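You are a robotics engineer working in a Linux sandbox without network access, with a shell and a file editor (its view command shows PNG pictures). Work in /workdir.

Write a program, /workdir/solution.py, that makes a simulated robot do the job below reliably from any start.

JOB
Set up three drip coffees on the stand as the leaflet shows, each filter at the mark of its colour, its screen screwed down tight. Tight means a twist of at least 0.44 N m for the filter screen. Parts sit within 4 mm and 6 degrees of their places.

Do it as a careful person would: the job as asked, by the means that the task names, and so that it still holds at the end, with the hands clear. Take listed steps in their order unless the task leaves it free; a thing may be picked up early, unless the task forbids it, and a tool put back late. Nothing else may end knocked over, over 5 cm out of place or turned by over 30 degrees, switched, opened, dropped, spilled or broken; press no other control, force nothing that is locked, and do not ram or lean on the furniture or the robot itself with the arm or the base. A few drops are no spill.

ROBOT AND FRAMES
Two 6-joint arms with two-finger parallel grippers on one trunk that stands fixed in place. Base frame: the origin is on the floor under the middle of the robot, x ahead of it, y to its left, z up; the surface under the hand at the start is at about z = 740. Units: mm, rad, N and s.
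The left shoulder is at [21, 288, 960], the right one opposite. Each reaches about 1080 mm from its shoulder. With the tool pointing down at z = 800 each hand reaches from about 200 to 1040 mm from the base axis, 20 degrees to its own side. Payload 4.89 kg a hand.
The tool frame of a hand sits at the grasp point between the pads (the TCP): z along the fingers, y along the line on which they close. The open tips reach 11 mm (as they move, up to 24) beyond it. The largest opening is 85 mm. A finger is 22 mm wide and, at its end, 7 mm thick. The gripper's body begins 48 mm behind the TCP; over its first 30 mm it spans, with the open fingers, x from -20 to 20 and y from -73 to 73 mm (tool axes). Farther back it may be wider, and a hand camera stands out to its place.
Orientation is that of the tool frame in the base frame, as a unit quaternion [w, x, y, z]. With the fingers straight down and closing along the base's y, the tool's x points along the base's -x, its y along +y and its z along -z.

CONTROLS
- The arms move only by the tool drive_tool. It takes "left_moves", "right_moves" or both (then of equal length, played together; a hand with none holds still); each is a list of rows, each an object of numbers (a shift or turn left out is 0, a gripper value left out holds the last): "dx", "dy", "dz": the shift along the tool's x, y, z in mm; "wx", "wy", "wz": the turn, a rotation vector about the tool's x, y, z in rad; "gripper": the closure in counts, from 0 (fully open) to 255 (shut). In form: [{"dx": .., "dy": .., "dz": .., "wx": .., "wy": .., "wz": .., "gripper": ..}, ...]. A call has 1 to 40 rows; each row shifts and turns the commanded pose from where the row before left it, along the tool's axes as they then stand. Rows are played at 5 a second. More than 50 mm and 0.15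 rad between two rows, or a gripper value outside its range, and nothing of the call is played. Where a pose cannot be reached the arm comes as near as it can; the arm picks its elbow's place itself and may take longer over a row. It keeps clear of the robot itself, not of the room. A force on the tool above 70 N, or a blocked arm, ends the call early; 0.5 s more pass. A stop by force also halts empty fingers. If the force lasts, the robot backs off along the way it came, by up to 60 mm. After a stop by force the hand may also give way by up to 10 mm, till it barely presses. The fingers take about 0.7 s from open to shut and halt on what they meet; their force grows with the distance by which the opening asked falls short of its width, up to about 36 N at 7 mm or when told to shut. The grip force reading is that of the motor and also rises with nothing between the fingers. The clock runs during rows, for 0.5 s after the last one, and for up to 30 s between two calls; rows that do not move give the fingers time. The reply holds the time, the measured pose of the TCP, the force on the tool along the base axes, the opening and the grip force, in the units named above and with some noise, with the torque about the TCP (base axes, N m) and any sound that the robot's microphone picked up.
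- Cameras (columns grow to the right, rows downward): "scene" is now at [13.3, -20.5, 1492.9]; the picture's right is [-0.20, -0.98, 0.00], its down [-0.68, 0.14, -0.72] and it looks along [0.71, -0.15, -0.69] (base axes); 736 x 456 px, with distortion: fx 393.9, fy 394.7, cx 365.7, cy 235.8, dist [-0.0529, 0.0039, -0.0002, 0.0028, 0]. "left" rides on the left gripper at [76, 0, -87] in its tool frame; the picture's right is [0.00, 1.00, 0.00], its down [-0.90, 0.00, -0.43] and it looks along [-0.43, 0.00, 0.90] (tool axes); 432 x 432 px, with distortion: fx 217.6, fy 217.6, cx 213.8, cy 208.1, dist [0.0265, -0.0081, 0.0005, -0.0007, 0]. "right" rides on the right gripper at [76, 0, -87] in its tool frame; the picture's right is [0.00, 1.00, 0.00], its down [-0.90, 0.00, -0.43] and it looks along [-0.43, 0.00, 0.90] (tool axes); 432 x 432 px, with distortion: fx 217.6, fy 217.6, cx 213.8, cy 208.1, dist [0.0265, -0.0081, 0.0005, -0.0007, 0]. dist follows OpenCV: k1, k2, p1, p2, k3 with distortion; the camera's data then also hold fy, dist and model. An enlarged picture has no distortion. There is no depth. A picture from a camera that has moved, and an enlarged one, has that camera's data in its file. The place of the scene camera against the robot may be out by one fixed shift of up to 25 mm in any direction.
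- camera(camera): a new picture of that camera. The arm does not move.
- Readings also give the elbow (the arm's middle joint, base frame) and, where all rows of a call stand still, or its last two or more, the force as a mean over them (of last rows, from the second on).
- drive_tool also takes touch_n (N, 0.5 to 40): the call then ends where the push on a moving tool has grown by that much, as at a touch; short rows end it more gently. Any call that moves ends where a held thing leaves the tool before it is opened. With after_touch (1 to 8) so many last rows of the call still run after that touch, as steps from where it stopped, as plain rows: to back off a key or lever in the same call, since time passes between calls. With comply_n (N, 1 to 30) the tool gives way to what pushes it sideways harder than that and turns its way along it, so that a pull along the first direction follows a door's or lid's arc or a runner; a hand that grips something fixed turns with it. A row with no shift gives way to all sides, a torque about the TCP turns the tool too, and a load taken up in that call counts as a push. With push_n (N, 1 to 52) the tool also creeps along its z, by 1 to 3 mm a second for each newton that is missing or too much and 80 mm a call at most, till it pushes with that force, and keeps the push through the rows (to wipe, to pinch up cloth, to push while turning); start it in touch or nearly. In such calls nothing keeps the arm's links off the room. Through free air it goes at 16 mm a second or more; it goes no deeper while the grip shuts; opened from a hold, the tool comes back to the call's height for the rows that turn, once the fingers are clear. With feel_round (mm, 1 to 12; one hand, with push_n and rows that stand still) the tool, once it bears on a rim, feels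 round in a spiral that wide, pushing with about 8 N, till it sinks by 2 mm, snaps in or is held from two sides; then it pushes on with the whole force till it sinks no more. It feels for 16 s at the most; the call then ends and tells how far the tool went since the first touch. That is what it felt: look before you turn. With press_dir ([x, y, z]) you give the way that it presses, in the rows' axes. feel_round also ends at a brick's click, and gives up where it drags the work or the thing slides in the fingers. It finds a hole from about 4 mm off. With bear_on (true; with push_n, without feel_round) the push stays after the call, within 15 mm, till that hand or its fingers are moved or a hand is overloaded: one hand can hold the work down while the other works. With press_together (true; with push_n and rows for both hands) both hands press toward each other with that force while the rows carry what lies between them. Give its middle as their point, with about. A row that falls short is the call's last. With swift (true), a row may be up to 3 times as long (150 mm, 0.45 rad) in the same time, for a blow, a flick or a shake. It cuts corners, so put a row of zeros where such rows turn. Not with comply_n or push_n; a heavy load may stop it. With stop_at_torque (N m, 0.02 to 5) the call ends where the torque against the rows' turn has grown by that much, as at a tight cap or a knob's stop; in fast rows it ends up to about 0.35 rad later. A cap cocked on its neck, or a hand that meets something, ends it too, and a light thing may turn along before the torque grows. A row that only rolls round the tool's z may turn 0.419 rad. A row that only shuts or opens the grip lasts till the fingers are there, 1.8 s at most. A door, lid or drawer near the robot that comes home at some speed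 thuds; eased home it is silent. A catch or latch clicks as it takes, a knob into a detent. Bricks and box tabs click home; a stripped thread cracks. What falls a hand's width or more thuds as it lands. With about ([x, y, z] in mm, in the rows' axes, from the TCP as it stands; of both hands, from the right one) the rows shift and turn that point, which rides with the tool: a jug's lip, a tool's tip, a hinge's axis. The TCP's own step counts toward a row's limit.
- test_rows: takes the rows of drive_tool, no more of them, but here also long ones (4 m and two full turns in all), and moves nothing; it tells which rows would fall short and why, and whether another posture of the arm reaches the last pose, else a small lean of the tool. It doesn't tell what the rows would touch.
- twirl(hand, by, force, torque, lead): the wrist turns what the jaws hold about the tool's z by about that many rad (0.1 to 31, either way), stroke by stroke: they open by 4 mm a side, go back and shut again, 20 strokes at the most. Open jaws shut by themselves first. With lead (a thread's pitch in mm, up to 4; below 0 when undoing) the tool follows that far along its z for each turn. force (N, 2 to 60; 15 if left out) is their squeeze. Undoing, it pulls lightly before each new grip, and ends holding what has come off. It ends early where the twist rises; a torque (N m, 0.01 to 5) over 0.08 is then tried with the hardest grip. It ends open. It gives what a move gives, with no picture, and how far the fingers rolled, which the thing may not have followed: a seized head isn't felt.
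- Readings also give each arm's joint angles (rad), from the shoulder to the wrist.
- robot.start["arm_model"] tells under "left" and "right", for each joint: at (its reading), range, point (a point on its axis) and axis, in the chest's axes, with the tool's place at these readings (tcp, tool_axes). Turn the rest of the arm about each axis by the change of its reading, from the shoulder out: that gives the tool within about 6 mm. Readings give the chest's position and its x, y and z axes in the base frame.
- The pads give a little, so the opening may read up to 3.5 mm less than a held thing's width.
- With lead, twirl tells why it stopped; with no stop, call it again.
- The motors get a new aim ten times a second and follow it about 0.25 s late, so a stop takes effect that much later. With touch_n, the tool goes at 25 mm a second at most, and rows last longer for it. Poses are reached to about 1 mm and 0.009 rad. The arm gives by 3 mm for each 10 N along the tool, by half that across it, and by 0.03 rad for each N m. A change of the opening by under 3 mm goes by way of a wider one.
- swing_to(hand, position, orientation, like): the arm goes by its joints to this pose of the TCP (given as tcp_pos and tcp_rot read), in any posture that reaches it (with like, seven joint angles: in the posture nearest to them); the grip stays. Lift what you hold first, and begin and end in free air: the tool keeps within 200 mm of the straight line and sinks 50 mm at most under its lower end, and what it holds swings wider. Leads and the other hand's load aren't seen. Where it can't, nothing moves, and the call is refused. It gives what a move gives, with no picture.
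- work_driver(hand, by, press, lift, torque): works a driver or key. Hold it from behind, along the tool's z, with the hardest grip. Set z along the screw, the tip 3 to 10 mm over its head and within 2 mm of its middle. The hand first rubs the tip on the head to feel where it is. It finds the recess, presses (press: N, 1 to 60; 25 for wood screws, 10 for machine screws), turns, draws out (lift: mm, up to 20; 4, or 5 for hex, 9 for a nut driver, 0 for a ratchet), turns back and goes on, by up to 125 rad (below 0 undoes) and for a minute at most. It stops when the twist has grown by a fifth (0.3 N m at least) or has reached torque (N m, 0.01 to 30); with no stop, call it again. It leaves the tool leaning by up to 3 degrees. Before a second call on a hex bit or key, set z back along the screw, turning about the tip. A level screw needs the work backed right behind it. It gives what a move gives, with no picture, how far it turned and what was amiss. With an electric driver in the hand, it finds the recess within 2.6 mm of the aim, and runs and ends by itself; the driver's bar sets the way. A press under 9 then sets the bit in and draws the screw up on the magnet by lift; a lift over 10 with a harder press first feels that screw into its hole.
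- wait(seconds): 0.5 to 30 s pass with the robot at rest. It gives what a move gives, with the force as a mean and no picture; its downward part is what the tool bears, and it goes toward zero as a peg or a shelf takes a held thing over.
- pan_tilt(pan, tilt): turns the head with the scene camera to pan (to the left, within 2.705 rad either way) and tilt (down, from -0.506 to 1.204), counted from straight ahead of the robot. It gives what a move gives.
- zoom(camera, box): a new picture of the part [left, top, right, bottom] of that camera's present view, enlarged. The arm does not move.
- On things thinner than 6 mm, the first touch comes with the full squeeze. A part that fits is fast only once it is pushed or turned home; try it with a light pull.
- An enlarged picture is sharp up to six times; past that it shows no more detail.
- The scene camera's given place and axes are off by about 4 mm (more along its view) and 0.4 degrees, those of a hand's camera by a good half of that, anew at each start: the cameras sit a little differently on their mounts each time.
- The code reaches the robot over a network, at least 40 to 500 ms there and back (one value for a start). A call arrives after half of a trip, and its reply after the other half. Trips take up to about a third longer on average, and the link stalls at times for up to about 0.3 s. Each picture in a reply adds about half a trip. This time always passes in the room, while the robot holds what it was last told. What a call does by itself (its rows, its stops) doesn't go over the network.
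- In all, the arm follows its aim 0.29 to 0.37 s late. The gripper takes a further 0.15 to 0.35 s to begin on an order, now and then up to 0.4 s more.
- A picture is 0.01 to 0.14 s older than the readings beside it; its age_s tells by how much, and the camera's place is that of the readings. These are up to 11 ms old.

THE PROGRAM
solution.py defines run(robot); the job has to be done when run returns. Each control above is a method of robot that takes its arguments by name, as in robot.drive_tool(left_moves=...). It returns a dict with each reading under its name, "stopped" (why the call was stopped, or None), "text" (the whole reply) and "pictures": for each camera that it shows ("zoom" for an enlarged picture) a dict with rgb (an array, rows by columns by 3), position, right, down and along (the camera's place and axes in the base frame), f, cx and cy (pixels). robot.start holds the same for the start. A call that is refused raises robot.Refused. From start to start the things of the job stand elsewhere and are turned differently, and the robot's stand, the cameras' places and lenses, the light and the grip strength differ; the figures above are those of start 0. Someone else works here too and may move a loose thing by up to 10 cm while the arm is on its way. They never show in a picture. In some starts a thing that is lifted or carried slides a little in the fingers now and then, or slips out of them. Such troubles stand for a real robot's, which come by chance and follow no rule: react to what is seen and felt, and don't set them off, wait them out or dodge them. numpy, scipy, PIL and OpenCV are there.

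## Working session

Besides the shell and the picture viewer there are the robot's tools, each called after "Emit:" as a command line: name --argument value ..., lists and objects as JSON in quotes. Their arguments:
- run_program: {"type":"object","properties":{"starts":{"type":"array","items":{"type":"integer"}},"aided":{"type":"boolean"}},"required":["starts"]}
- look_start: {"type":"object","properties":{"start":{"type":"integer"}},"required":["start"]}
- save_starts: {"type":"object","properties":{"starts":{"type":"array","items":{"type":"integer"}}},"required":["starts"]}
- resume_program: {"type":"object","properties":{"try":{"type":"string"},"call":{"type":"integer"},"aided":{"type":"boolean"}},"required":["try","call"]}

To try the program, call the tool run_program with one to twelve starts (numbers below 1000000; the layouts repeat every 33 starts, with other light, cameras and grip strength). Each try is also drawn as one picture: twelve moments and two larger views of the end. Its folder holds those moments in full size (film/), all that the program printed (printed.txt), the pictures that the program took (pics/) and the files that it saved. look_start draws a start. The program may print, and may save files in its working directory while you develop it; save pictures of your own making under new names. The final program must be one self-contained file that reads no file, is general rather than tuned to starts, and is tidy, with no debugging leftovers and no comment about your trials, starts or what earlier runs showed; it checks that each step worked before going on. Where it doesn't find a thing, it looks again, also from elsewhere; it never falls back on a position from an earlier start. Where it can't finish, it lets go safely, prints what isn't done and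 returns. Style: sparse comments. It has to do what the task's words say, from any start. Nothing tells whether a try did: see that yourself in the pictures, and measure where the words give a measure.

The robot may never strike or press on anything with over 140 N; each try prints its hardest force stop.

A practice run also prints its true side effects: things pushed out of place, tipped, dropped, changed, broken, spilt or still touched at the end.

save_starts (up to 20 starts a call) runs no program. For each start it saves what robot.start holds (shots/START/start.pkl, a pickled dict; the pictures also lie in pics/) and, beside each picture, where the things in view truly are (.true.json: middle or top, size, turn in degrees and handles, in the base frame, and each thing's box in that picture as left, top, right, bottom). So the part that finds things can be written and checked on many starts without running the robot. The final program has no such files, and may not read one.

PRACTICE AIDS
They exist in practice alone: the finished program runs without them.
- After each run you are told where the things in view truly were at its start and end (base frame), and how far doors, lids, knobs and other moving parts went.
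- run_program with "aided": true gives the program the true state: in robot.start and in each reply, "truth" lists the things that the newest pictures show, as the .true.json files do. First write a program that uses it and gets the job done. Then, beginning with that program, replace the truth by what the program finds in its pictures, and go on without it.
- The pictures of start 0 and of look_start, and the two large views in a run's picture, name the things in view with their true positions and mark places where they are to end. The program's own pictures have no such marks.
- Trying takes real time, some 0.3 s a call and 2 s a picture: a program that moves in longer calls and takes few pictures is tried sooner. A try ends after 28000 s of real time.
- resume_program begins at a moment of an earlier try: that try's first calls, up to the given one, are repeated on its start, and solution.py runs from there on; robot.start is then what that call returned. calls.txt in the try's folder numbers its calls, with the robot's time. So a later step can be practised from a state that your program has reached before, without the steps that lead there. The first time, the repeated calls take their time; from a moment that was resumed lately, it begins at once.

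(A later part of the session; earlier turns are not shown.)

```bash
cd /workdir && sed -n 341,700p src/f_job.py
```

```text
                    taken = self.pick(self.hands[side], part, grip, take)
                except NoWay:
                    continue
                if taken:
                    self.place(self.hands[side], give, goal, well)
                return
        raise NoWay(f'no free way for the {part}')

    def costs(self, part, pose, setting, skip=()):
        choices = grips(part.shape, part.fallen)
        return {side: grip_costs(self.room, side, choices, pose, [part, *skip], setting) for side in SIDES}

    @staticmethod
    def least(costs):
        return min(cost.min() for cost, _ in costs.values())

    @staticmethod
    def plans(part, take, give):
        return sorted(((cost, side, *rest) for side in SIDES
                       for cost, *rest in transfers(grips(part.shape, part.fallen), take[side], give[side])),
                      key=lambda plan: plan[0])

    def detour(self, part, near, onward=None):
        """(cost, plans, spot) for moving a part to a free spot, from which it may have to go on."""
        take, options = self.costs(part, part.pose, False), [(NEVER, [], None)]
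        for rank, spot in enumerate(free_spots(self.room, part, near)):
            first = self.plans(part, take, self.costs(part, spot, True))
            second = self.plans(part, self.costs(part, spot, False), onward) if first and onward else [(0,)]
            if first and second:
                options.append((first[0][0] + second[0][0] + 0.2 * rank, first, spot))
        return min(options, key=lambda option: option[0])

    def make_way(self, point, works):
        """Moves aside a loose part near the point, without which the thing to be done works; tells if there is one."""
        room = self.room
        near = sorted(room.loose(), key=lambda part: norm(part.pose[:2] - point))
        for skip in [[part] for part in near[:6]] + [near[:count] for count in range(2, len(near) + 1)]:
            for part in skip if works(skip) else ():
                aside = room.table[:2] + (170, np.copysign(380, part.pose[1] - room.stand[1]))
                _, plans, spot = self.detour(part, aside)
                if plans:
                    self.carry(part, plans, spot)
                    return True
        return False

    def uncover(self, part, pose, setting, seat=()):
        """Clears the way for taking a part, or for setting it down."""
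        def works(skip):
            return part not in skip and self.least(self.costs(part, pose, setting, [*seat, *skip])) < NEVER

        if not self.make_way(pose[:2], works):
            raise Trouble(f'there is no room to move the {part}')

    def put_right(self, part):
        """Stands a part that has fallen over, or lies on the stand, on a free spot."""
        _, plans, spot = self.detour(part, (self.room.table[0] + 130, part.pose[1]))
        if plans:
            self.carry(part, plans, spot)
        else:
            self.uncover(part, part.pose, False)

    def add_one(self, shape):
        """Brings one more part of this shape to its stack, or at least nearer to it."""
        room = self.room
        pairs = [(part, well) for part in room.loose() if part.shape is shape for well in room.open_wells(part)]
        if not pairs:
            raise Trouble(f'a {shape.name} is missing')
        takes = {part: self.costs(part, part.pose, False) for part in dict(pairs)}
        seats = [room.stack(well)[2:3] + room.stack(well)[-1:] for well in range(3)]
        gives = {well: self.costs(part, room.seat(shape, well), True, seats[well])
                 for well, part in {well: part for part, well in pairs}.items()}

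        def rank(option):
            """Far wells come first, so that no hand has to reach over a finished one."""
            plans, part, well = option
            if not plans:
                return NEVER + self.least(takes[part])
            return plans[0][0] - norm(room.wells()[well, :2] - ARM_BASE[:2] * (1, SIDES[plans[0][1]])) / 15

        plans, part, well = min(((self.plans(part, takes[part], gives[well]), part, well) for part, well in pairs),
                                key=rank)
        direct = plans[0][0] if plans else NEVER
        if direct > 20 or self.setbacks > 3:
            cost, first, spot = self.detour(part, (room.table[0] + 70, room.stand[1]), gives[well])
            if first and (cost + 2 < direct or self.setbacks > 3):
                return self.carry(part, first, spot)
        if plans:
            self.carry(part, plans, room.seat(shape, well), well)
        elif self.least(gives[well]) < NEVER:
            self.uncover(part, part.pose, False)
        else:
            self.uncover(part, room.seat(shape, well), True, seats[well])

    # ---- the stand

    def bring_stand(self):
        """Shifts the empty stand, by the web between two wells, to where both hands can work on every well."""
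        room = self.room
        for limit in (15, 19, 26):
            goal = stand_move(room, limit)
            if goal is not None:
                break
            if self.make_way(room.stand[:2], lambda skip: stand_move(room, limit, skip) is not None):
                return
        else:
            raise Trouble('there is no room to work on the stand')
        self.stand_moves += 1

        def web(stand, x, rise):
            return stand[:3] + spin(stand[5]) @ (x, 8, 21.5 + rise)

        options = []
        for side, x, quarter in product(SIDES, (-47, 47), (-np.pi / 2, np.pi / 2)):
            stops = [(web(pose, x, rise), tool(pose[5] + quarter))
                     for pose in (room.stand, goal) for rise in (16, BACK)]
            spare, roll, gap = room.judge(side, *map(np.array, zip(*stops)), hand_balls(62))
            options.append((strain(spare, roll, gap).max() + NEVER * (np.ptp(roll) > 2), side, x, quarter))
        cost, side, x, quarter = min(options)
        if cost >= NEVER:
            raise Trouble('the stand cannot be taken')
        hand = self.hands[side]
        hand.open(62)
        self.travel(hand, web(room.stand, x, BACK), tool(room.stand[5] + quarter))
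        self.sight_stand(hand, x, 100)
        hand.glide(web(room.stand, x, 16), tool(room.stand[5] + quarter))
        if not hand.feel(hand.position - 16 * UP) and hand.close(43):
            hand.glide(hand.position + 5 * UP)
            hand.move(np.r_[web(goal, x, 0)[:2], hand.position[2]], tool(goal[5] + quarter), step=4, touch_n=8)
            hand.feel(hand.position - 10 * UP, 8)
            angle = np.arctan2(hand.rotation[1, 0], hand.rotation[0, 0]) - quarter
            room.stand = np.r_[(hand.position - spin(angle) @ (x, 8, 0))[:2], room.stand[2:5], angle]
        hand.open(62)
        hand.glide(hand.position + (BACK + 30) * UP)
        self.sight_stand(hand, x, 100)

    # ---- screwing

    def tighten(self, well):
        """One hand holds the cup while the other screws the screen down."""
        room = self.room
        plan = screwing_plan(room, well)
        if plan is None:
            if not self.make_way(room.wells()[well, :2], lambda skip: screwing_plan(room, well, skip) is not None):
                raise Trouble('there is no room to screw the screen down')
            return
        _, turner, holder, (position, rotation), stroke, deep = plan
        turner, holder, ahead = self.hands[turner], self.hands[holder], rotation[:, 2]
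        cup, screen = room.stack(well)[2:]
        turner.open(26)
        self.travel(turner, np.r_[cup.pose[:2], KNOB_HEIGHT + 20], tool(stroke[0]), [screen])
        holder.open(70)
        self.travel(holder, position - BACK * ahead, rotation, alone=False)
        try:
            holder.glide(position - 45 * ahead, rotation)
            holder.aim(np.zeros(3), position - 45 * ahead)
            if holder.feel(holder.position + 45 * ahead, 5) or not holder.close(56):
                raise Trouble(f'the fingers missed the {cup}')
            across = unit(holder.rotation[:2, 1])
            centre = cup.pose[:2] + ((holder.position[:2] - cup.pose[:2]) @ across) * across
            self.run_down(turner, centre, stroke, deep)
            self.twists[well] = self.wrench(turner, holder)
            screen.pose[2] = SEATS[SCREEN] - THREAD + SCREEN.height / 2
        finally:
            turner.ease()
            turner.open(19)
            turner.move(np.r_[turner.position[:2], KNOB_HEIGHT + 20], step=12)
            holder.open(70)
            holder.back_off()
            self.park(holder)

    def run_down(self, hand, centre, stroke, deep):
        """Turns the knob stroke by stroke until it resists, and ends with the fingertips on the screen's disc."""
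        def heading():
            angle = np.arctan2(hand.rotation[1, 0], hand.rotation[0, 0]) - stroke.mean()
            return stroke.mean() + (angle + np.pi) % (2 * np.pi) - np.pi

        def roll_to(goal):
            rows = int(abs(goal - heading()) / 0.4) + 1
            if hand.drive([{'wz': (heading() - goal) / rows}] * rows):
                raise Trouble('the wrist was stopped')

        tips, turned, count = np.array([0, 0, 20.0]), 0.0, int((stroke[0] - stroke[1]) / 0.2)
        while turned < 32:
            roll_to(stroke[0])
            hand.glide(np.r_[centre, KNOB_HEIGHT - min(1 + turned / 3.5, THREAD)], tool(stroke[0]), 8)
            hand.aim(tips, np.r_[centre, 0])
            if not hand.close(16):
                raise Trouble('the fingers missed the knob')
            stopped = hand.drive([{'dz': 0.5}] + [{'wz': 0.2, 'dz': 0.057}] * count, stop_at_torque=0.15)
            turned += stroke[0] - heading()
            hand.open(19 if stopped else 24)
            if stopped:
                roll_to(deep)
                hand.aim(tips, np.r_[centre, 0])
                hand.feel(np.r_[hand.position[:2], DISC_HEIGHT - 4], 6)
                if hand.position[2] < DISC_HEIGHT + 1.8:
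                    return
                hand.glide(np.r_[hand.position[:2], KNOB_HEIGHT - 2], step=10)
                turned += 1
        raise Trouble('the screen does not screw down')

    def wrench(self, hand, holder):
        """Tightens the screen and gives the twist reached. The knob alone slips, so the tips bear on the disc too."""
        start, rotation, best = hand.position, hand.rotation, 0.0
        for attempt in range(4):
            if attempt:
                hand.glide(hand.position + 3 * UP)
                hand.glide(start + 3 * UP, rotation)
                hand.feel(start - 3 * UP, 6)
            if not hand.close(16):
                raise Trouble('the fingers missed the knob')
            twists = [0.0]
            for row in range(25):
                lack = PUSH - hand.push()
                if best > AMPLY_TIGHT or hand.drive([{'dz': min(0.22 * lack, 7), 'wz': 0.06 * (row > 2)}]):
                    break
                twists.append((hand.read('wrist_torque')[2] - holder.read('wrist_torque')[2]) / 2)
                best = max(best, np.mean(twists[-2:]))
            hand.ease()
            hand.open(19)
            if best > (TIGHT if attempt else AMPLY_TIGHT):
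                break
        return best

    # ---- the whole

    def advance(self):
        """Takes the next step; tells whether there was one."""
        room = self.room
        depths = [len(room.stack(well)) for well in range(3)]
        strays = [part for part in room.loose() if part.fallen or room.off_stand(part.pose) < 0]
        unscrewed = [well for well in range(3) if depths[well] == 4 and well not in self.twists]
        if strays:
            self.put_right(max(strays, key=lambda part: part.pose[2]))
        elif not any(depths) and self.stand_moves < 3 and not workable(room, room.stand, 19):
            self.bring_stand()
        elif unscrewed:
            self.tighten(unscrewed[0])
        elif min(depths) < len(STEPS):
            self.add_one(STEPS[min(depths)])
        else:
            return False
        return True

    def review(self):
        hand = self.go_and_look(self.room.stand[:3] + 140 * UP, 220)
        for well in range(3) if hand else ():
            self.verify(hand, self.room.stack(well)[-1], self.room.seat(LID, well), 6)

    def set_aside(self, hand):
        """Puts what a hand still holds on a free spot, or failing that straight down."""
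        part, options = hand.part, []
        roll = posture(hand.side, hand.position, hand.rotation)[1]
        for spot in free_spots(self.room, part, hand.position[:2]):
            cost, rolls = grip_costs(self.room, hand.side, [hand.grip], spot, [], True)
            cost = cost[0] + np.abs(rolls[0] - roll)
            options.append((cost.min(), HEADINGS[np.argmin(cost)], spot))
        for cost, heading, spot in sorted(options, key=lambda option: option[0]):
            if cost < NEVER:
                with suppress(NoWay):
                    return self.place(hand, heading, spot)
        hand.feel(np.r_[hand.position[:2], TABLE])
        hand.open(hand.grip.opening)
        hand.back_off()

    def empty_hands(self):
        for hand in self.hands.values():
            if hand.part and hand.holds():
                self.set_aside(hand)
            elif hand.part:
                hand.open(hand.grip.opening)

    def look_round(self):
        self.survey()
        if not self.begun:
            self.calibrate()
        self.search()
        self.begun = True

    def work(self):
        mishaps, upset = 0, True
        for _ in range(120):
            try:
                if upset:
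                    self.empty_hands()
                    self.look_round()
                    upset = False
                if not self.advance():
                    return self.review()
                self.setbacks = 0
            except Exception as trouble:
                print('Trouble:', trouble)
                mishaps, self.setbacks, upset = mishaps + 1, self.setbacks + 1, True
                if mishaps > 16 or self.setbacks > 6:
                    break
        print('Giving up.')

    def leave(self):
        for _ in range(2):
            try:
                self.empty_hands()
                for hand in self.hands.values():
                    self.park(hand)
                return
            except Exception as trouble:
                print('Trouble:', trouble)

    def report(self):
        for well in range(3):
            undone = [shape.name for shape in STEPS[len(self.room.stack(well)):]]
            undone += ['screwing the screen tight'] * bool(self.twists.get(well, 0) < TIGHT)
            if undone:
                print(f'Not done at well {well + 1}:', ', '.join(undone))


def run(robot):
    job = Job(robot)
    job.work()
    job.leave()
    job.report()
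```

```bash
cd /workdir && cat build.sh dev/log.py dev/sim.py /tmp/f.sh dev/m8.py; ls runs | tail -40
```

```text
#!/bin/bash
cd /workdir; cat src/[a-y]_*.py > solution.py; if [ -n "$1" ]; then cat "$@" >> solution.py; fi; python -c "import ast;ast.parse(open('solution.py').read())"


# ---- dev logging
import time as _t, pickle as _pk, traceback as _tb, sys as _sys
_T0=_t.time()
import builtins as _b
_LOG=open('log.txt','w')
_S={'n':0,'t':0}
def print(*a):
    _b.print(*a,file=_LOG,flush=True)
    if str(a[0]).startswith('Trouble') and not isinstance(a[1],Trouble): _b.print(_tb.format_exc(),file=_LOG,flush=True); _b.print('BUG',repr(a[1]))
    if str(a[0]).startswith(('Trouble','Giving','Not done','cpu','twists')): _b.print('#%d'%_S['n'],*a)
def _now(): return '%5.0f/%4.0f #%d'%(_S['t'],_t.time()-_T0,_S['n'])
_TRUTH={}
def _near(name,p):
    T=[t for t in _TRUTH.get('last') or [] if name in t['name']]
    if not T or p is None: return ''
    t=min(T,key=lambda t:norm(np.array(t['centre'])-p[:3]))
    return 'truth d=%s tilt %s'%(np.round(p[:3]-t['centre'],1),t['tilt'])
class _Spy:
    def __init__(s,robot): s._r=robot; s.start=robot.start; s.Refused=robot.Refused
    def __getattr__(s,name):
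        def call(**kw):
            r=getattr(s._r,name)(**kw); _S['n']+=1; _S['t']=r.get('t',_S['t'])
            if r.get('truth'): _TRUTH['last']=r['truth']; _TRUTH['n']=_S['n']
            if name=='drive_tool':
                ex=[l for l in r['text'].split('\n') if not l.startswith(('t:','left','right','chest','head','stopped'))]
                if ex: print('    #%d'%_S['n'],str(ex)[:260])
                if r['stopped'] and 'as much as was asked' not in r['stopped']: print('    #%d STOP'%_S['n'],r['stopped'][:160])
            return r
        return call
def _wrap(cls,name,before=None,after=None):
    f=getattr(cls,name) if cls else globals()[name]
    def g(*a,**k):
        if before: before(*a,**k)
        r=f(*a,**k)
        if after: after(r,*a,**k)
        return r
    if cls: setattr(cls,name,g)
    else: globals()[name]=g
_r=lambda v,n=1:np.round(v,n)+0
_SP=lambda s:[k for k in('STANDING','HELD','LOOSE') if globals()[k] is s][0]
_wrap(None,'refine',after=lambda r,P,part,pose,spread:print('  #%d refine'%_S['n'],_SP(spread),part,'%.2f'%r[0],_r(r[1][:3]),'moved',_r(r[1][:3]-pose[:3]),'tilt %.1f'%np.degrees(norm(r[1][3:5])),_near(part.shape.name,r[1])))
_wrap(Job,'locate',after=lambda r,j,c,kind,pose:print('  #%d locate'%_S['n'],c.name,kind[0].name,kind[1],'from',_r(pose[:3],0),'%.2f'%r[0],r[1] is not None and (_r(r[1][:3]).tolist(),'tilt %.0f'%np.degrees(norm(r[1][3:]))),_near(kind[0].name,r[1])))
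_wrap(Job,'inspect',after=lambda r,j,h:print('    held',_r(h.held[0]),_r(np.degrees(h.held[1])),'open',h.read('opening')))
_wrap(Job,'pick',before=lambda j,h,part,g,hd:print(_now(),'PICK',part,_r(part.pose[:3],0),h.side,'head %.0f lean %.0f'%(np.degrees(hd),np.degrees(g.lean)),'broad'*bool(g.broad)),after=lambda r,*a:r or print('  replan'))
_wrap(Job,'place',before=lambda j,h,hd,goal,well=None:print(_now(),'PLACE',h.part,_r(goal[:3]),well,'head %.0f'%np.degrees(hd)))
_wrap(Job,'carry',before=lambda j,part,plans,goal,well=None:print(_now(),'carry',part,'cost %.1f'%plans[0][0],well))
_wrap(Job,'tighten',before=lambda j,w:print(_now(),'TIGHTEN',w),after=lambda r,j,w:print('  twist',j.twists))
_wrap(Job,'bring_stand',before=lambda j:print(_now(),'BRING',_r(j.room.stand,2)))
_wrap(None,'stand_move',after=lambda r,room,limit,skip=():print('  stand_move',limit,None if r is None else _r(r-room.stand,2),[str(p) for p in skip]))
for _n in ('make_way','put_right','set_aside','search','review','leave'): _wrap(Job,_n,before=lambda j,*a,_n=_n:print(_now(),_n.upper()))
_wrap(Job,'sight_stand',after=lambda r,j,*a:print('  #%d stand'%_S['n'],_r(j.room.stand,2),_near('stand',j.room.stand)))
_wrap(Hand,'feel',after=lambda r,h,p,*a,**k:print('    #%d feel'%_S['n'],h.side,r,'short',_r(h.position-p),'F',h.read('ft_force')))
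_wrap(Hand,'close',after=lambda r,h,w:print('    close',h.side,w,r,h.read('opening')))
_wrap(Hand,'aim',after=lambda r,h,point,target:print('    aim',_r((target-h.position-h.rotation@point)[:2],2)))
def _room(r,j):
    R=j.room; print(_now(),'stand',_r(R.stand[[0,1,5]],2),R.marks,'table',_r(R.table[[0,1,5]],2),'leaflet',_r(R.leaflet[[0,1,5]],2).tolist(),'boards',[_r(b[[0,1,5]],2).tolist() for b in R.boards],'missing',[(s.name,c) for s,c in j.missing()],'mount',_r(j.head.mount[:3]))
    print('  truth',[(t['name'],t['centre'],t['tilt']) for t in _TRUTH.get('last') or [] if t['tilt']>12 or t['centre'][2]<700])
    if j.begun: print('  loose',[(str(p),_r(p.pose[:3],0).tolist(),round(np.degrees(norm(p.pose[3:])))) for p in R.loose()])
_wrap(Job,'survey',after=_room)
_wrap(None,'calibrate',after=lambda r,pictures,stand:print('  mount',_r(r[0][:3],2),_r(np.degrees(r[0][3:]),2),'stand',_r(r[1][:2],2),_r(np.degrees(r[1][5]),2),len(pictures),_near('stand',r[1])))
def _dump(r,j):
    _room(r,j); R=j.room; _S['d']=_S.get('d',-1)+1
    _pk.dump(dict(stand=R.stand,table=R.table,leaflet=R.leaflet,boards=R.boards,marks=R.marks,parts=[(p.shape.name,p.colour,p.pose,p.well) for p in R.parts],mounts={s:h.mount for s,h in j.hands.items()},head=j.head.mount),open('room%s.pkl'%(_S['d'] or ''),'wb'))
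_wrap(Job,'look_round',after=_dump)
def _sp(p,room,*a):
    if p and _sys._getframe(2).f_code.co_name=='tighten': print('  screwing',round(p[0],1),p[1],'holder z',_r(p[3][1][:,2],2),_r(np.degrees(p[4]),0),round(np.degrees(p[5])))
_wrap(None,'screwing_plan',after=_sp)
def _yaws(h):
    return [(t['name'][-3:],t['yaw']) for t in _TRUTH.get('last') or [] if t['name'][-3:] in('een','cup') and norm(np.array(t['centre'][:2])-h.position[:2])<15],_TRUTH.get('n')
def _tw(r,h,rows,**o):
    if 'stop_at_torque' in o or _sys._getframe(2).f_code.co_name=='wrench': print('    #%d tw'%_S['n'],bool(r),h.read('wrist_torque')[2],h.readings[('left' if h.side=='right' else 'right')+'_wrist_torque'][2],h.read('ft_force'),h.read('tcp_pos'),h.read('opening'),'hd %.0f'%np.degrees(np.arctan2(h.rotation[1,0],h.rotation[0,0])),_yaws(h))
_wrap(Hand,'drive',after=_tw)
_wrap(Job,'report',after=lambda r,j:print('twists',{k:round(float(v),2) for k,v in j.twists.items()}))
_run=run
def run(robot):
    import resource
    _run(_Spy(robot))
    print('cpu %.0f s, real %.0f s, robot %.0f s, peak %.0f MB'%(_t.process_time(),_t.time()-_T0,_S['t'],resource.getrusage(0).ru_maxrss/1e3))
"""Whole job in the kinematic mock with perfect sight."""
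import sys; sys.path.insert(0,'/workdir/dev')
import mock
from mock import *
V=[0]
def say(*a):
    if V[0]: print(*a,flush=True)
class Bot2(Bot):
    job=None; low=[]
    def rd(s):
        d=super().rd()
        for k in SIDES: d[k+'_ft_force']=[0,0,0]; d[k+'_opening']=50
        return d
    def zoom(s,**k): s.calls+=1; return None
def setup(f):
    b=Bot2(); j=Job(b); j.room=load_room(f); j.begun=True; j.log=[]
    j.look_round=lambda:[j.park(h) for h in j.hands.values()]
    j.note_parts=lambda *a:None; j.confirm=lambda *a:None; j.verify=lambda *a:None; j.inspect=lambda *a:None; j.sight_stand=lambda *a:None
    for h in j.hands.values():
        h.picture=lambda *a:None; h.holds=lambda:True
        def feel(p,force=4,step=3.5,h=h):
            name=sys._getframe(1).f_code.co_name
            if name=='lower' and step==1.6:
                L=sys._getframe(1).f_locals; h.move(p+(L['leeway']+3)*UP); return True
            if name=='bring_stand' and force==8: h.move(p+5*UP); return True
            h.move(p); return False
        h.feel=feel
    j.run_down=lambda h,c,st,deep:(h.glide(np.r_[c,KNOB_HEIGHT]),h.drive([{'wz':(st[0]-deep)/20}]*20),h.glide(np.r_[c,DISC_HEIGHT]))
    j.wrench=lambda *a:0.56
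    for n in ('carry','bring_stand','tighten','make_way','put_right'):
        def w(*a,f=getattr(j,n),n=n):
            t=time.time()
            if n=='carry':
                p=a[1][0]; j.log.append('%s%s:%.0f'%(a[0].shape.name[:2],'*' if len(a)<4 else '',p[0])); say('carry',a[0],np.round(a[0].pose[:3]),'->',np.round(a[2][:3]),'%.1f'%p[0],p[1],np.round(np.degrees([p[2].lean,p[3],p[4]])))
            elif n=='tighten':
                p=screwing_plan(j.room,a[0]); j.log.append('T:%.0f'%(p[0] if p else -1))
            else: j.log.append(n)
            s0=j.room.stand.copy(); r=f(*a)
            if n=='bring_stand': d=j.room.stand-s0; j.log.append('(%.0f,%.0f,%.0f)'%(d[0],d[1],np.degrees(d[5])))
            return r
        setattr(j,n,w)
    return b,j
if __name__=='__main__':
    V[0]='-v' in sys.argv
    for f in [a for a in sys.argv[1:] if a[0]!='-']:
        b,j=setup(f); t=time.time()
        j.work(); j.leave(); j.report()
        print(f.split('/')[1],'%.0fs cpu, robot %.0f s'%(time.time()-t,b.rd()['t']),' '.join(j.log),flush=True)
#!/bin/bash
grep -v "\['hardest press\|\['stops so far\|^    aim" "$1" | cut -c1-${2:-200}
import sys; sys.path.insert(0,'/workdir/dev')
from mock import *
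np.set_printoptions(suppress=True,precision=0,linewidth=200)
for s,side,z,c,back in ((7,'right',(.96,.25,-.14),(851,24),26),(2,'left',(.9,-.42,-.14),(829,-71),62),(16,'left',(.99,-.07,-.14),(862,-74),30),(10,'left',(.2,-.97,-.14),(881,-96),65),(16,'right',(.97,.04,-.24),(851,26),0)):
    R=load_room(f'runs/023_start{s}/room.pkl'); z=unit(np.array(z)); rot=tool(np.arctan2(-z[1],-z[0]),-np.arccos(-z[2]))
    p=np.r_[c,HOLD_HEIGHT]-(9+back)*z; sp,ro,b=posture(side,p,rot)
    print(s,'edge',R.table[0].round(),'boards',[x[:2].round() for x in R.boards],'spare',sp.round()); print(b[:9,:3].T)
006_start3
007_start3
008_start3
009_start3
010_start3
011_start3
012_start3
013_start3
014_start13
015_start0
015_start1
015_start2
015_start3
016_start3
017_start3
018_start0
018_start1
018_start10
018_start11
018_start16
018_start2
018_start4
018_start5
018_start6
018_start7
018_start8
018_start9
019_start9
020_start8
021_start7
021_start8
022_start10
022_start16
022_start5
023_start10
023_start13
023_start16
023_start2
023_start5
023_start7
```

```bash
cd /workdir && ls runs/023_start13 && bash /tmp/f.sh runs/023_start13/log.txt 170 | grep -v " tw " | head -330
```

```text
calls.txt
film
film.png
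log.txt
pics
printed.txt
room.pkl
solution.py
    7/  69 #7 stand [779.53 -91.45   6.05] ['red', 'gold', 'blue'] table [ 588.04 -106.64    0.  ] leaflet [1012.62, -121.1, -0.02] boards [[812.86, 208.26, 0.0], [809.56
  truth [('milk glass', [961.0, 147.0, 780.0], 13)]
  mount [-0.42 -1.39 -2.12] [-0.2   0.05 -0.02] stand [ 784.26 -103.51] 346.7 4 truth d=[0.3 0.5 0. ] tilt 0
  mount [-0.03  0.26 -2.4 ] [-0.22  0.06 -0.09] stand [ 783.87 -103.2 ] 347.02 4 truth d=[-0.1  0.8  0. ] tilt 0
   85/ 150 #24 SEARCH
   85/ 150 #24 stand [ 784.07 -103.36    6.05] ['red', 'gold', 'blue'] table [ 592.57 -118.55    0.  ] leaflet [1017.15, -133.01, -0.02] boards [[817.39, 196.36, 0.0], [8
  truth [('milk glass', [961.0, 147.0, 780.0], 13)]
  loose [('blue lid', [627.0, -451.0, 763.0], 1), ('gold saucer', [696.0, 105.0, 755.0], 1), ('red saucer', [722.0, 416.0, 754.0], 0), ('screen', [732.0, -316.0, 766.0], 
   85/ 150 #24 BRING [ 784.07 -103.36  752.      0.      0.      6.05]
  stand_move 15 [0.   0.   0.   0.   0.   0.31] []
  #27 stand [ 784.25 -103.09  752.      0.      0.      6.06] truth d=[ 0.3  0.9 -0. ] tilt 0
    #29 feel right False short [ 1.8 -0.1  0.2] F [-0.2, 0.3, -0.7]
    close right 43 True 43.2
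    #33 feel right True short [-0.1 -0.3  6.2] F [0.1, -0.2, -2.9]
  #36 stand [ 7.8372e+02 -1.0262e+02  7.5200e+02  0.0000e+00  0.0000e+00  9.0000e-02] truth d=[-0.3  0.4 -0. ] tilt 0
  115/ 195 #36 carry glass cost 6.8 2
  115/ 195 #36 PICK glass [942. 309. 781.] left head 45 lean 30 
  #41 refine LOOSE glass 0.89 [936.3 305.7 784. ] moved [ 0.2 -0.2  0.1] tilt 0.2 truth d=[ 0.3 -0.3  0. ] tilt 0
    #43 feel left False short [ 2.1 -1.4 -1.7] F [-0.3, -0.6, 0.4]
    close left 56 True 54.8
  143/ 227 #45 PLACE glass [876.7 -86.5 788. ] 2 head 15
  #47 stand [ 7.8328e+02 -1.0317e+02  7.5200e+02  0.0000e+00  0.0000e+00  8.0000e-02] truth d=[-0.7 -0.2 -0. ] tilt 0
  #49 refine HELD glass 0.83 [877.2 -85.  814.7] moved [0.3 1.3 0.5] tilt 2.5 truth d=[ 0.2 -0.  -0.3] tilt 2
    held [-9.1 -1.1 26.4] [ 30.2   2.2 -48.7] open 54.8
    #56 feel left False short [-0.1 -0.9  0.7] F [0.1, 0.1, -1.9]
    #60 feel left True short [-0.3 -0.2  5.4] F [0.1, 0.1, 0.1]
  #63 refine STANDING glass 0.86 [876.2 -87.5 788. ] moved [-0.1 -0.2  0. ] tilt 0.1 truth d=[ 0.2 -0.5  0. ] tilt 0
  #63 refine LOOSE glass 0.86 [876.2 -87.5 788. ] moved [-0.1 -0.1  0. ] tilt 0.1 truth d=[ 0.2 -0.5  0. ] tilt 0
  174/ 278 #63 carry glass cost 4.3 1
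  174/ 278 #63 PICK glass [836.  86. 781.] left head 30 lean 0 
  #67 refine LOOSE glass 0.82 [832.2  85.  784.1] moved [ 0.2 -0.3  0.2] tilt 0.3 truth d=[ 0.2 -0.   0.1] tilt 0
    #69 feel left False short [ 0.3  0.2 -1.1] F [-0.1, 0.7, 0.4]
    close left 56 True 55.4
  194/ 304 #71 PLACE glass [782.6 -95.2 788. ] 1 head 15
  #73 stand [ 7.8365e+02 -1.0295e+02  7.5200e+02  0.0000e+00  0.0000e+00  8.0000e-02] truth d=[-0.3  0.  -0. ] tilt 0
  #75 refine HELD glass 0.74 [781.1 -94.  816.5] moved [-0.1 -0.4  0.1] tilt 0.4 truth d=[0.1 0.  0.5] tilt 1
    held [-0.4  0.3 25.8] [ -0.1   0.  -57.3] open 55.4
    #82 feel left False short [ 0.2 -0.6  0.4] F [-0.2, 0.3, -0.7]
    #84 feel left True short [-0.2 -0.2  5.1] F [-0.5, 0.0, 1.2]
  #87 refine STANDING glass 0.90 [782.7 -94.8 788.1] moved [-0.3  0.2  0.1] tilt 0.3 truth d=[-0.3  0.2  0.1] tilt 0
  #87 refine LOOSE glass 0.90 [782.6 -94.9 788. ] moved [-0.4  0.1  0. ] tilt 0.3 truth d=[-0.4  0.1 -0. ] tilt 0
  222/ 351 #87 carry glass cost 7.1 0
  222/ 351 #87 PICK glass [962. 148. 781.] left head 315 lean 30 
  #92 refine LOOSE glass 0.92 [961.7 147.  780.1] moved [ 0.  -0.2 -0.1] tilt 12.4 truth d=[0.7 0.  0.1] tilt 13
    #94 feel left False short [ 0.4 -0.3  0.2] F [-0.3, 0.1, -0.9]
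    close left 56 True 55.2
  250/ 383 #96 PLACE glass [ 689.3 -102.7  788. ] 0 head 300
  #99 stand [ 7.8384e+02 -1.0264e+02  7.5200e+02  0.0000e+00  0.0000e+00  8.0000e-02] truth d=[-0.2  0.4 -0. ] tilt 0
  #101 refine HELD glass 0.91 [689.5 -97.9 812.7] moved [-0.5  1.  -0.2] tilt 1.1 truth d=[-0.5  1.1 -0.3] tilt 0
    held [-13.   -0.1  28.4] [ 29.7  -0.2 -49. ] open 55.2
    #108 feel left False short [0.  0.1 0.1] F [0.4, 0.1, -0.5]
    #114 feel left True short [1.1 0.9 4.8] F [0.2, -0.2, 0.3]
  #117 refine STANDING glass 0.90 [ 690.5 -104.2  787.9] moved [ 1.  -1.7 -0.1] tilt 0.7 truth d=[ 0.5 -0.2 -0.1] tilt 0
  #117 refine LOOSE glass 0.93 [ 690.6 -104.3  787.9] moved [ 1.1 -1.8 -0.1] tilt 1.0 truth d=[ 0.6 -0.3 -0.1] tilt 0
  286/ 440 #117 carry blue saucer cost 7.1 2
  286/ 440 #117 PICK blue saucer [817. 287. 755.] left head 315 lean 20 
  #121 refine LOOSE blue saucer 0.88 [812.9 284.1 758.1] moved [-0.1  0.1  0.9] tilt 0.6 truth d=[-0.1  0.1  1.1] tilt 0
    #124 feel left False short [ 1.6 -1.3  0.1] F [-0.4, -0.3, 0.0]
    close left 80 True 79.9
  306/ 465 #126 PLACE blue saucer [876.7 -86.9 826.5] 2 head 300
  #128 refine STANDING glass 0.86 [875.9 -87.  787.9] moved [-0.8 -0.1 -0.1] tilt 0.2 truth d=[-0.1 -0.  -0.1] tilt 0
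  #128 refine LOOSE glass 0.87 [875.8 -87.  788. ] moved [-0.9 -0.1  0. ] tilt 0.2 truth d=[-0.2 -0.  -0. ] tilt 0
  #130 refine HELD blue saucer 0.87 [874.6 -85.7 848.7] moved [-0.1 -0.3 -0.4] tilt 1.1 truth d=[-0.4  0.3  0.7] tilt 1
    held [-5.6  0.2 12.7] [ 20.5  -0.3 -53.5] open 79.9
    #134 feel left True short [ 0.4 -0.1  5.2] F [-0.4, 0.3, 1.3]
  #137 refine STANDING blue saucer 0.86 [876.4 -87.2 827. ] moved [ 0.5 -0.2  0.5] tilt 0.5 truth d=[ 0.4 -0.2  0. ] tilt 0
  #137 refine LOOSE blue saucer 0.88 [876.4 -87.2 827.2] moved [ 0.5 -0.2  0.7] tilt 1.3 truth d=[ 0.4 -0.2  0.2] tilt 0
  326/ 502 #137 carry red saucer cost 3.5 0
  326/ 502 #137 PICK red saucer [722. 416. 754.] left head 270 lean 0 
  #140 refine LOOSE red saucer 0.83 [725.4 415.7 749.8] moved [-0.1  0.5 -0.2] tilt 0.3 truth d=[ 0.4 -0.3  0.8] tilt 0
    #143 feel left False short [0.1 0.  1.2] F [0.2, 0.1, 0.4]
    close left 80 True 79.3
  346/ 525 #145 PLACE red saucer [ 690.5 -104.2  826.5] 0 head 225
  #147 refine STANDING glass 0.90 [ 690.4 -103.7  788. ] moved [0.  0.5 0. ] tilt 0.1 truth d=[ 0.4  0.3 -0. ] tilt 0
  #147 refine LOOSE glass 0.89 [ 690.5 -103.7  787.9] moved [ 0.   0.5 -0.1] tilt 0.2 truth d=[ 0.5  0.3 -0.1] tilt 0
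  #149 refine HELD red saucer 0.83 [ 691.2 -103.7  845.7] moved [0.6 0.7 0. ] tilt 0.4 truth d=[ 0.2  0.3 -0.3] tilt 0
    held [-1.   0.  10.5] [  0.2   0.3 -57.3] open 79.3
    #152 feel left True short [1.1 0.5 5.5] F [-0.2, 0.5, 1.3]
  #155 refine STANDING red saucer 0.86 [ 691.  -103.   826.9] moved [0.5 0.7 0.4] tilt 0.1 truth d=[-0.  -0.  -0.1] tilt 0
  #155 refine LOOSE red saucer 0.87 [ 691. -103.  827.] moved [0.5 0.7 0.5] tilt 0.1 truth d=[-0. -0. -0.] tilt 0
  366/ 563 #155 carry gold saucer cost 4.3 1
  366/ 563 #155 PICK gold saucer [696. 105. 755.] right head 330 lean 0 
  #160 refine LOOSE gold saucer 0.53 [693.9 103.3 757.6] moved [ 0.3 -0.1  1.1] tilt 0.2 truth d=[-0.1  0.3  0.6] tilt 0
  #161 locate right saucer gold from [694. 103. 757.] 0.50 ([693.9, 103.3, 757.5], 'tilt 0') truth d=[-0.1  0.3  0.5] tilt 0
    #168 feel right False short [0.3 1.3 0. ] F [-0.5, -0.3, -0.3]
    close right 80 True 79.9
  404/ 609 #170 PLACE gold saucer [782.8 -94.5 826.5] 1 head 330
  #172 refine STANDING glass 0.90 [782.5 -93.8 787.7] moved [-0.3  0.7 -0.3] tilt 0.5 truth d=[-0.5  1.2 -0.3] tilt 0
  #172 refine LOOSE glass 0.94 [782.  -93.4 787.6] moved [-0.9  1.1 -0.4] tilt 1.7 truth d=[-1.   1.6 -0.4] tilt 0
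  #174 refine HELD gold saucer 0.68 [782.  -91.  845.7] moved [0.1 0.3 0.2] tilt 1.7 truth d=[ 0.   0.  -0.3] tilt 2
    held [-0.3 -0.3 11.9] [ -1.4   0.6 -57.3] open 79.9
    #177 feel right True short [-0.6 -0.3  5.1] F [0.1, -0.9, 1.2]
  #180 refine STANDING gold saucer 0.66 [781.6 -94.8 826.9] moved [-0.9 -0.9  0.4] tilt 0.1 truth d=[-0.4  0.2 -0.1] tilt 0
  #180 refine LOOSE gold saucer 0.67 [781.6 -94.8 826.9] moved [-0.9 -1.   0.4] tilt 0.2 truth d=[-0.4  0.2 -0.1] tilt 0
  422/ 646 #180 carry blue cup cost 4.1 2
  422/ 646 #180 PICK blue cup [ 642. -339.  768.] right head 315 lean 0 
  #184 refine LOOSE blue cup 0.92 [ 644.2 -338.1  764.1] moved [-0.6  0.2 -0.4] tilt 0.9 truth d=[-0.8  0.9 -0.9] tilt 0
    #186 feel right False short [-2.3  0.2  0.4] F [-0.4, -0.1, 0.1]
    close right 56 True 55.0
  444/ 673 #188 PLACE blue cup [876.4 -87.2 852. ] 2 head 330
  #190 refine STANDING blue saucer 0.80 [876.4 -86.7 826.8] moved [0.1 0.5 0.3] tilt 0.1 truth d=[ 0.4  0.3 -0.2] tilt 0
  #190 refine LOOSE blue saucer 0.81 [876.5 -86.8 826.9] moved [0.1 0.4 0.4] tilt 0.8 truth d=[ 0.5  0.2 -0.1] tilt 0
  #192 refine HELD blue cup 0.72 [875.9 -87.9 874.7] moved [ 0.1  0.5 -0.2] tilt 0.2 truth d=[-1.1  1.1 -1.3] tilt 1
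    held [ 0.8 -0.5 20.9] [  0.5   0.  -57.3] open 55.0
    #196 feel right False short [0.  1.  0.4] F [0.9, -0.3, -0.8]
    #202 feel right True short [0.7 0.1 4. ] F [-1.5, 0.4, 0.0]
  #205 refine STANDING blue cup 0.85 [878.  -87.5 851.8] moved [ 1.6 -0.8 -0.2] tilt 0.2 truth d=[ 0.   0.5 -0.2] tilt 0
  #205 refine LOOSE blue cup 0.86 [877.7 -87.5 851.4] moved [ 1.3 -0.8 -0.6] tilt 0.5 truth d=[-0.3  0.5 -0.6] tilt 0
  474/ 727 #205 carry gold cup cost 3.7 1
  474/ 727 #205 PICK gold cup [ 907. -333.  769.] right head 315 lean 0 
  #209 refine LOOSE gold cup 0.75 [ 900.7 -329.3  772.3] moved [ 0.3 -0.4  1. ] tilt 0.4 truth d=[-0.3  0.7 -0.7] tilt 0
    #211 feel right False short [-0.7 -0.2 -1.1] F [0.3, -0.7, 0.4]
    close right 56 True 53.8
  494/ 754 #213 PLACE gold cup [781.6 -94.8 852. ] 1 head 330
  #215 refine STANDING gold saucer 0.86 [781.6 -94.6 827.1] moved [0.  0.2 0.6] tilt 0.1 truth d=[-0.4  0.4  0.1] tilt 0
  #215 refine LOOSE gold saucer 0.88 [781.6 -94.6 827.1] moved [0.  0.2 0.6] tilt 0.2 truth d=[-0.4  0.4  0.1] tilt 0
  #217 refine HELD gold cup 0.60 [782.8 -95.1 875.8] moved [-0.5  0.9  0.3] tilt 0.5 truth d=[-1.2  0.9 -0.2] tilt 1
    held [-1.  -0.6 18.7] [  0.7  -0.2 -57.3] open 53.8
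    #221 feel right False short [-0.3 -0.1  0.5] F [-0.4, 0.0, 0.3]
    #224 feel right True short [0.6 0.3 4.7] F [0.2, -0.1, 0.8]
  #227 refine STANDING gold cup 0.84 [782.7 -95.  851.8] moved [ 1.2 -0.4 -0.2] tilt 0.3 truth d=[-0.3  1.  -0.2] tilt 0
  #227 refine LOOSE gold cup 0.79 [783.1 -95.1 852.2] moved [ 1.5 -0.5  0.2] tilt 0.4 truth d=[0.1 0.9 0.2] tilt 0
  518/ 800 #227 carry red cup cost 3.5 0
  518/ 800 #227 PICK red cup [ 834. -241.  764.] right head 300 lean 0 
  #231 refine LOOSE red cup 0.83 [ 834.6 -240.8  764.1] moved [-0.6  0.6 -0.7] tilt 0.7 truth d=[-0.4  1.2 -0.9] tilt 0
    #233 feel right False short [-0.2 -0.2  0.2] F [-0.1, 0.7, -0.3]
    close right 56 True 55.5
  536/ 821 #235 PLACE red cup [ 691. -103.  852.] 0 head 315
  #237 refine STANDING red saucer 0.75 [ 690.9 -102.9  826.7] moved [-0.1  0.2  0.2] tilt 0.3 truth d=[-0.1  0.1 -0.3] tilt 0
  #237 refine LOOSE red saucer 0.75 [ 690.9 -102.9  826.7] moved [-0.1  0.1  0.2] tilt 0.6 truth d=[-0.1  0.1 -0.3] tilt 0
  #239 refine HELD red cup 0.71 [ 690.9 -102.7  874.7] moved [ 0.2  0.3 -0.6] tilt 0.4 truth d=[-1.1  1.3 -1.3] tilt 1
    held [ 0.2 -0.3 20.8] [  0.3   0.  -57.3] open 55.5
    #246 feel right False short [-0.1  0.8  0.1] F [0.1, -0.5, -1.2]
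    #252 feel right True short [0.4 0.2 3.3] F [-0.4, -0.5, -0.4]
  #255 refine STANDING red cup 0.87 [ 691.3 -102.6  851.8] moved [ 0.5  0.3 -0.2] tilt 0.3 truth d=[ 0.3  0.4 -0.2] tilt 0
  #255 refine LOOSE red cup 0.88 [ 691.3 -102.5  851.7] moved [ 0.5  0.4 -0.3] tilt 0.5 truth d=[ 0.3  0.5 -0.3] tilt 0
  571/ 877 #255 carry screen cost 4.6 2
  571/ 877 #255 PICK screen [ 728. -314.  766.] right head 45 lean 10 
  #259 refine LOOSE screen 0.95 [ 729.9 -313.6  769.1] moved [0.1 0.1 0.9] tilt 0.6 truth d=[-0.1  0.4  0.1] tilt 0
    #261 feel right False short [1.4 0.3 0.4] F [-0.1, 1.0, 0.5]
    close right 16 True 15.4
  594/ 903 #263 PLACE screen [878.  -87.5 871. ] 2 head 60
  #265 refine STANDING blue cup 0.98 [877.3 -87.6 852.1] moved [-0.7 -0.1  0.1] tilt 0.3 truth d=[-0.7  0.4  0.1] tilt 0
  #265 refine LOOSE blue cup 0.98 [877.2 -87.7 852.1] moved [-0.8 -0.2  0.1] tilt 0.5 truth d=[-0.8  0.3  0.1] tilt 0
  #267 refine HELD screen 0.79 [876.1 -88.  913.7] moved [-0.3  0.4  0.6] tilt 0.5 truth d=[0.1 1.  0.7] tilt 1
    held [-3.6 -0.5 34.2] [  9.8   0.3 -56.4] open 15.4
    #274 feel right False short [-0.1 -0.1 -0.4] F [0.1, 0.9, -0.4]
    #280 feel right True short [0.8 0.5 5.2] F [0.8, 0.2, 2.0]
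  630/ 957 #282 TIGHTEN 2
  screwing 14.0 right holder z [ 0.18 -0.95 -0.24] [   2. -328.] -248
    #292 feel left False short [-0.1 -1.1 -0.6] F [0.5, 0.0, -0.2]
    close left 56 True 54.4
    close right 16 True 15.3
    close right 16 True 16.1
    close right 16 True 15.9
    close right 16 True 15.2
    #324 STOP stopped in row 12 (right hand): the torque grew by the amount asked; the commanded pose is now the measured one
    #327 feel right True short [-0.4  0.1  3.9] F [0.5, 0.1, 1.2]
    close right 16 True 14.9
  twist {2: np.float64(0.6125)}
  795/1320 #349 carry screen cost 3.5 1
  795/1320 #349 PICK screen [ 796. -427.  766.] right head 60 lean 0 
  #354 refine LOOSE screen 0.91 [ 794.9 -425.7  769.4] moved [0.5 0.  1.8] tilt 0.6 truth d=[-0.1  0.3  0.4] tilt 0
    #356 feel right False short [0.4 0.  1.9] F [0.0, 0.7, 0.0]
    close right 16 True 15.7
  814/1340 #358 PLACE screen [782.7 -95.  871. ] 1 head 90
  #360 refine STANDING gold cup 0.95 [782.6 -95.1 852.1] moved [-0.1 -0.1  0.1] tilt 0.3 truth d=[-0.4  0.9  0.1] tilt 0
  #360 refine LOOSE gold cup 0.94 [782.6 -95.  852.3] moved [-0.2  0.   0.3] tilt 0.6 truth d=[-0.4  1.   0.3] tilt 0
  #362 refine HELD screen 0.86 [780.9 -95.4 910.3] moved [-0.1 -0.2 -0.3] tilt 1.1 truth d=[-0.1  0.6 -0.7] tilt 1
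    held [ 0.4 -0.1 36.3] [ -1.   -0.6 -57.3] open 15.7
    #369 feel right False short [ 0.2 -0.3 -0.6] F [-0.2, 0.3, -0.2]
    #375 feel right True short [-0.6 -1.   4.9] F [-0.6, 0.0, 0.7]
  848/1387 #377 TIGHTEN 1
  screwing 12.1 right holder z [ 0.18 -0.95 -0.24] [   4. -326.] -246
    #386 feel left False short [ 0.9  0.  -1.1] F [0.9, -0.3, 0.1]
    close left 56 True 55.0
    close right 16 True 16.0
    close right 16 True 16.1
    close right 16 True 15.7
    close right 16 True 16.1
    #413 STOP stopped in row 12 (right hand): the torque grew by the amount asked; the commanded pose is now the measured one
    #418 feel right True short [-1.1 -0.3  4.3] F [0.1, 0.0, 0.7]
    close right 16 True 15.5
  twist {2: np.float64(0.6125), 1: np.float64(0.5700000000000001)}
 1020/1814 #453 carry screen cost 3.4 0
 1020/1814 #453 PICK screen [ 828. -509.  766.] right head 285 lean 0 
  #457 refine LOOSE screen 0.90 [ 827.9 -507.5  769.2] moved [-0.1 -0.5  1.8] tilt 0.3 truth d=[-0.1  0.5  0.2] tilt 0
    #459 feel right False short [ 0.5 -0.1 -0.1] F [-0.1, 0.1, 0.3]
    close right 16 True 16.1
 1040/1838 #461 PLACE screen [ 691.3 -102.6  871. ] 0 head 315
  #463 refine STANDING red cup 0.91 [ 691.4 -102.3  851.8] moved [ 0.   0.3 -0.2] tilt 0.4 truth d=[-0.6  0.7 -0.2] tilt 0
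  #463 refine LOOSE red cup 0.93 [ 691.3 -102.2  851.6] moved [ 0.   0.4 -0.4] tilt 0.6 truth d=[-0.7  0.8 -0.4] tilt 0
  #465 refine HELD screen 0.80 [ 691.5 -101.6  914.7] moved [ 0.2  0.1 -0.2] tilt 0.2 truth d=[-0.5  0.4 -0.3] tilt 0
    held [-0.9 -0.2 34.2] [  0.1  -0.1 -57.3] open 16.1
    #468 feel right False short [ 0.5  0.2 -0.2] F [-0.8, -0.1, -0.8]
    #474 feel right True short [0.2 0.6 4.7] F [-0.2, 0.3, 0.4]
 1070/1885 #476 TIGHTEN 0
  screwing 9.0 right holder z [ 0.72 -0.68 -0.14] [  -3. -333.] -103
    #480 feel left False short [-0.1 -1.3  0.3] F [-0.1, 0.3, -0.5]
    close left 56 True 55.0
    close right 16 True 15.6
    close right 16 True 15.6
    close right 16 True 16.1
    close right 16 True 15.3
    #506 STOP stopped in row 12 (right hand): the torque grew by the amount asked; the commanded pose is now the measured one
    #514 feel right True short [-0.4 -0.7  4.2] F [-0.2, -0.3, 0.7]
    close right 16 True 14.9
  twist {2: np.float64(0.6125), 1: np.float64(0.5700000000000001), 0: np.float64(0.6025)}
 1206/2262 #533 carry blue lid cost 4.6 2
 1206/2262 #533 PICK blue lid [ 633. -452.  758.] right head 30 lean 10 
  #537 refine LOOSE blue lid 0.85 [ 632.5 -452.   758.6] moved [-0.3 -0.5 -1.4] tilt 0.8 truth d=[0.5 0.  0.6] tilt 0
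    #539 feel right False short [ 0.   0.8 -0.2] F [-1.0, 0.1, -0.7]
    close right 18 True 17.6
 1226/2285 #541 PLACE blue lid [877.3 -87.6 889. ] 2 head 60
  #543 refine STANDING blue cup 0.78 [876.9 -87.1 852.1] moved [-0.4  0.6  0.1] tilt 0.2 truth d=[-0.1  0.9  0.1] tilt 0
  #543 refine LOOSE blue cup 0.78 [876.9 -87.  852.1] moved [-0.4  0.6  0.1] tilt 0.2 truth d=[-0.1  1.   0.1] tilt 0
  #545 refine HELD blue lid 0.56 [877.2 -86.3 921.6] moved [-0.1  0.4 -0.5] tilt 1.3 truth d=[0.2 0.7 0.6] tilt 1
    held [-2.3 -0.2 31. ] [  8.9   0.7 -56.6] open 17.6
    #552 feel right False short [ 0.4 -1.  -0.2] F [0.0, 0.2, -0.3]
    #558 feel right True short [-0.5  0.5  5.1] F [0.3, -0.8, 0.5]
  #561 refine STANDING blue lid 0.81 [876.3 -86.6 889.3] moved [-0.6  0.5  0.3] tilt 0.5 truth d=[0.3 0.4 0.3] tilt 0
  #561 refine LOOSE blue lid 0.83 [876.3 -86.6 889.4] moved [-0.6  0.5  0.4] tilt 0.8 truth d=[0.3 0.4 0.4] tilt 0
 1262/2333 #561 carry gold lid cost 3.8 1
 1262/2333 #561 PICK gold lid [ 905. -478.  764.] right head 300 lean 0 
  #565 refine LOOSE gold lid 0.77 [ 903.7 -479.4  765.7] moved [-0.2  0.1  0.3] tilt 0.6 truth d=[-0.3  0.6 -0.3] tilt 0
    #567 feel right False short [0.4 0.  0.8] F [-0.4, -0.2, -0.6]
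    close right 18 True 18.0
 1283/2355 #569 PLACE gold lid [782.6 -95.1 889. ] 1 head 330
  #571 refine STANDING gold cup 0.75 [783.2 -94.5 851.5] moved [ 0.5  0.6 -0.5] tilt 0.2 truth d=[ 0.2  0.5 -0.5] tilt 0
  #571 refine LOOSE gold cup 0.67 [784.  -94.7 852.1] moved [1.4 0.4 0.1] tilt 2.0 truth d=[1.  0.3 0.1] tilt 0
  #573 refine HELD gold lid 0.58 [785.  -93.5 919. ] moved [0.5 0.6 0.7] tilt 2.7 truth d=[-0.   0.5 -0. ] tilt 1
    held [ 0.7 -0.8 30. ] [ -2.3  -1.1 -57.2] open 18.0
    #575 feel right False short [ 0.2  0.2 -1.2] F [-0.5, 0.3, -0.6]
    #576 feel right True short [ 0.2 -0.9  5.7] F [-0.1, -0.3, 0.4]
  #579 refine STANDING gold lid 0.59 [783.3 -95.7 888.9] moved [ 0.1 -1.2 -0.1] tilt 0.2 truth d=[-0.7  0.3 -0.1] tilt 0
  #579 refine LOOSE gold lid 0.60 [782.9 -95.4 887.8] moved [-0.3 -0.9 -1.2] tilt 0.6 truth d=[-1.1  0.6 -1.2] tilt 0
 1302/2389 #579 carry red lid cost 7.7 0
 1302/2389 #579 PICK red lid [1071. -508.  763.] right head 30 lean 38 
  #584 refine LOOSE red lid 0.86 [1078.6 -509.5  758.5] moved [ 0.  -0.4 -1.4] tilt 0.3 truth d=[0.6 0.5 0.5] tilt 0
    #586 feel right False short [-0.3 -1.1  0.1] F [-0.6, -0.3, -0.5]
    close right 18 True 17.9
 1330/2415 #588 PLACE red lid [ 691.4 -102.3  889. ] 0 head 60
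  #590 refine STANDING red cup 0.63 [ 690.7 -103.8  851.9] moved [-0.7 -1.5 -0.1] tilt 0.2 truth d=[ 0.7  0.2 -0.1] tilt 0
  #590 refine LOOSE red cup 0.63 [ 690.5 -103.8  852. ] moved [-0.8 -1.5  0. ] tilt 0.6 truth d=[0.5 0.2 0. ] tilt 0
  #592 refine HELD red lid 0.35 [ 692.4 -103.8  919.3] moved [ 0.3  0.6 -0.2] tilt 0.7 truth d=[0.4 0.2 0.3] tilt 1
    held [-11.5   0.   32. ] [ 35.2   0.6 -45.2] open 17.9
    #599 feel right False short [ 0.4  0.  -0.7] F [-0.4, -0.8, -1.0]
    #600 feel right True short [-0.1 -0.7  5.5] F [0.2, 1.0, 1.5]
  #603 refine STANDING red lid 0.81 [ 690.1 -103.9  889.4] moved [-0.6 -0.1  0.4] tilt 0.2 truth d=[0.1 1.1 0.4] tilt 0
  #603 refine LOOSE red lid 0.82 [ 690.1 -104.1  889.8] moved [-0.6 -0.3  0.8] tilt 0.4 truth d=[0.1 0.9 0.8] tilt 0
 1357/2457 #603 REVIEW
  #605 refine STANDING red lid 0.75 [ 689.8 -104.7  889.2] moved [-0.9 -0.9  0.2] tilt 0.4 truth d=[-0.2  0.3  0.2] tilt 0
  #605 refine LOOSE red lid 0.77 [ 689.8 -104.7  889.2] moved [-0.9 -0.9  0.2] tilt 0.5 truth d=[-0.2  0.3  0.2] tilt 0
  #606 refine STANDING gold lid 0.79 [783.7 -95.7 888.9] moved [ 0.6 -1.2 -0.1] tilt 0.2 truth d=[-0.3  0.3 -0.1] tilt 0
  #606 refine LOOSE gold lid 0.80 [783.9 -95.6 888.5] moved [ 0.7 -1.1 -0.5] tilt 0.2 truth d=[-0.1  0.4 -0.5] tilt 0
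  #607 refine STANDING blue lid 0.33 [876.6 -86.2 889.1] moved [-0.3  0.9  0.1] tilt 0.5 truth d=[0.6 0.8 0.1] tilt 0
  #607 refine LOOSE blue lid 0.34 [875.8 -86.7 890. ] moved [-1.   0.3  1. ] tilt 1.4 truth d=[-0.2  0.3  1. ] tilt 0
 1365/2471 #607 LEAVE
twists {2: 0.61, 1: 0.57, 0: 0.6}
cpu 106 s, real 2477 s, robot 1374 s, peak 227 MB
```

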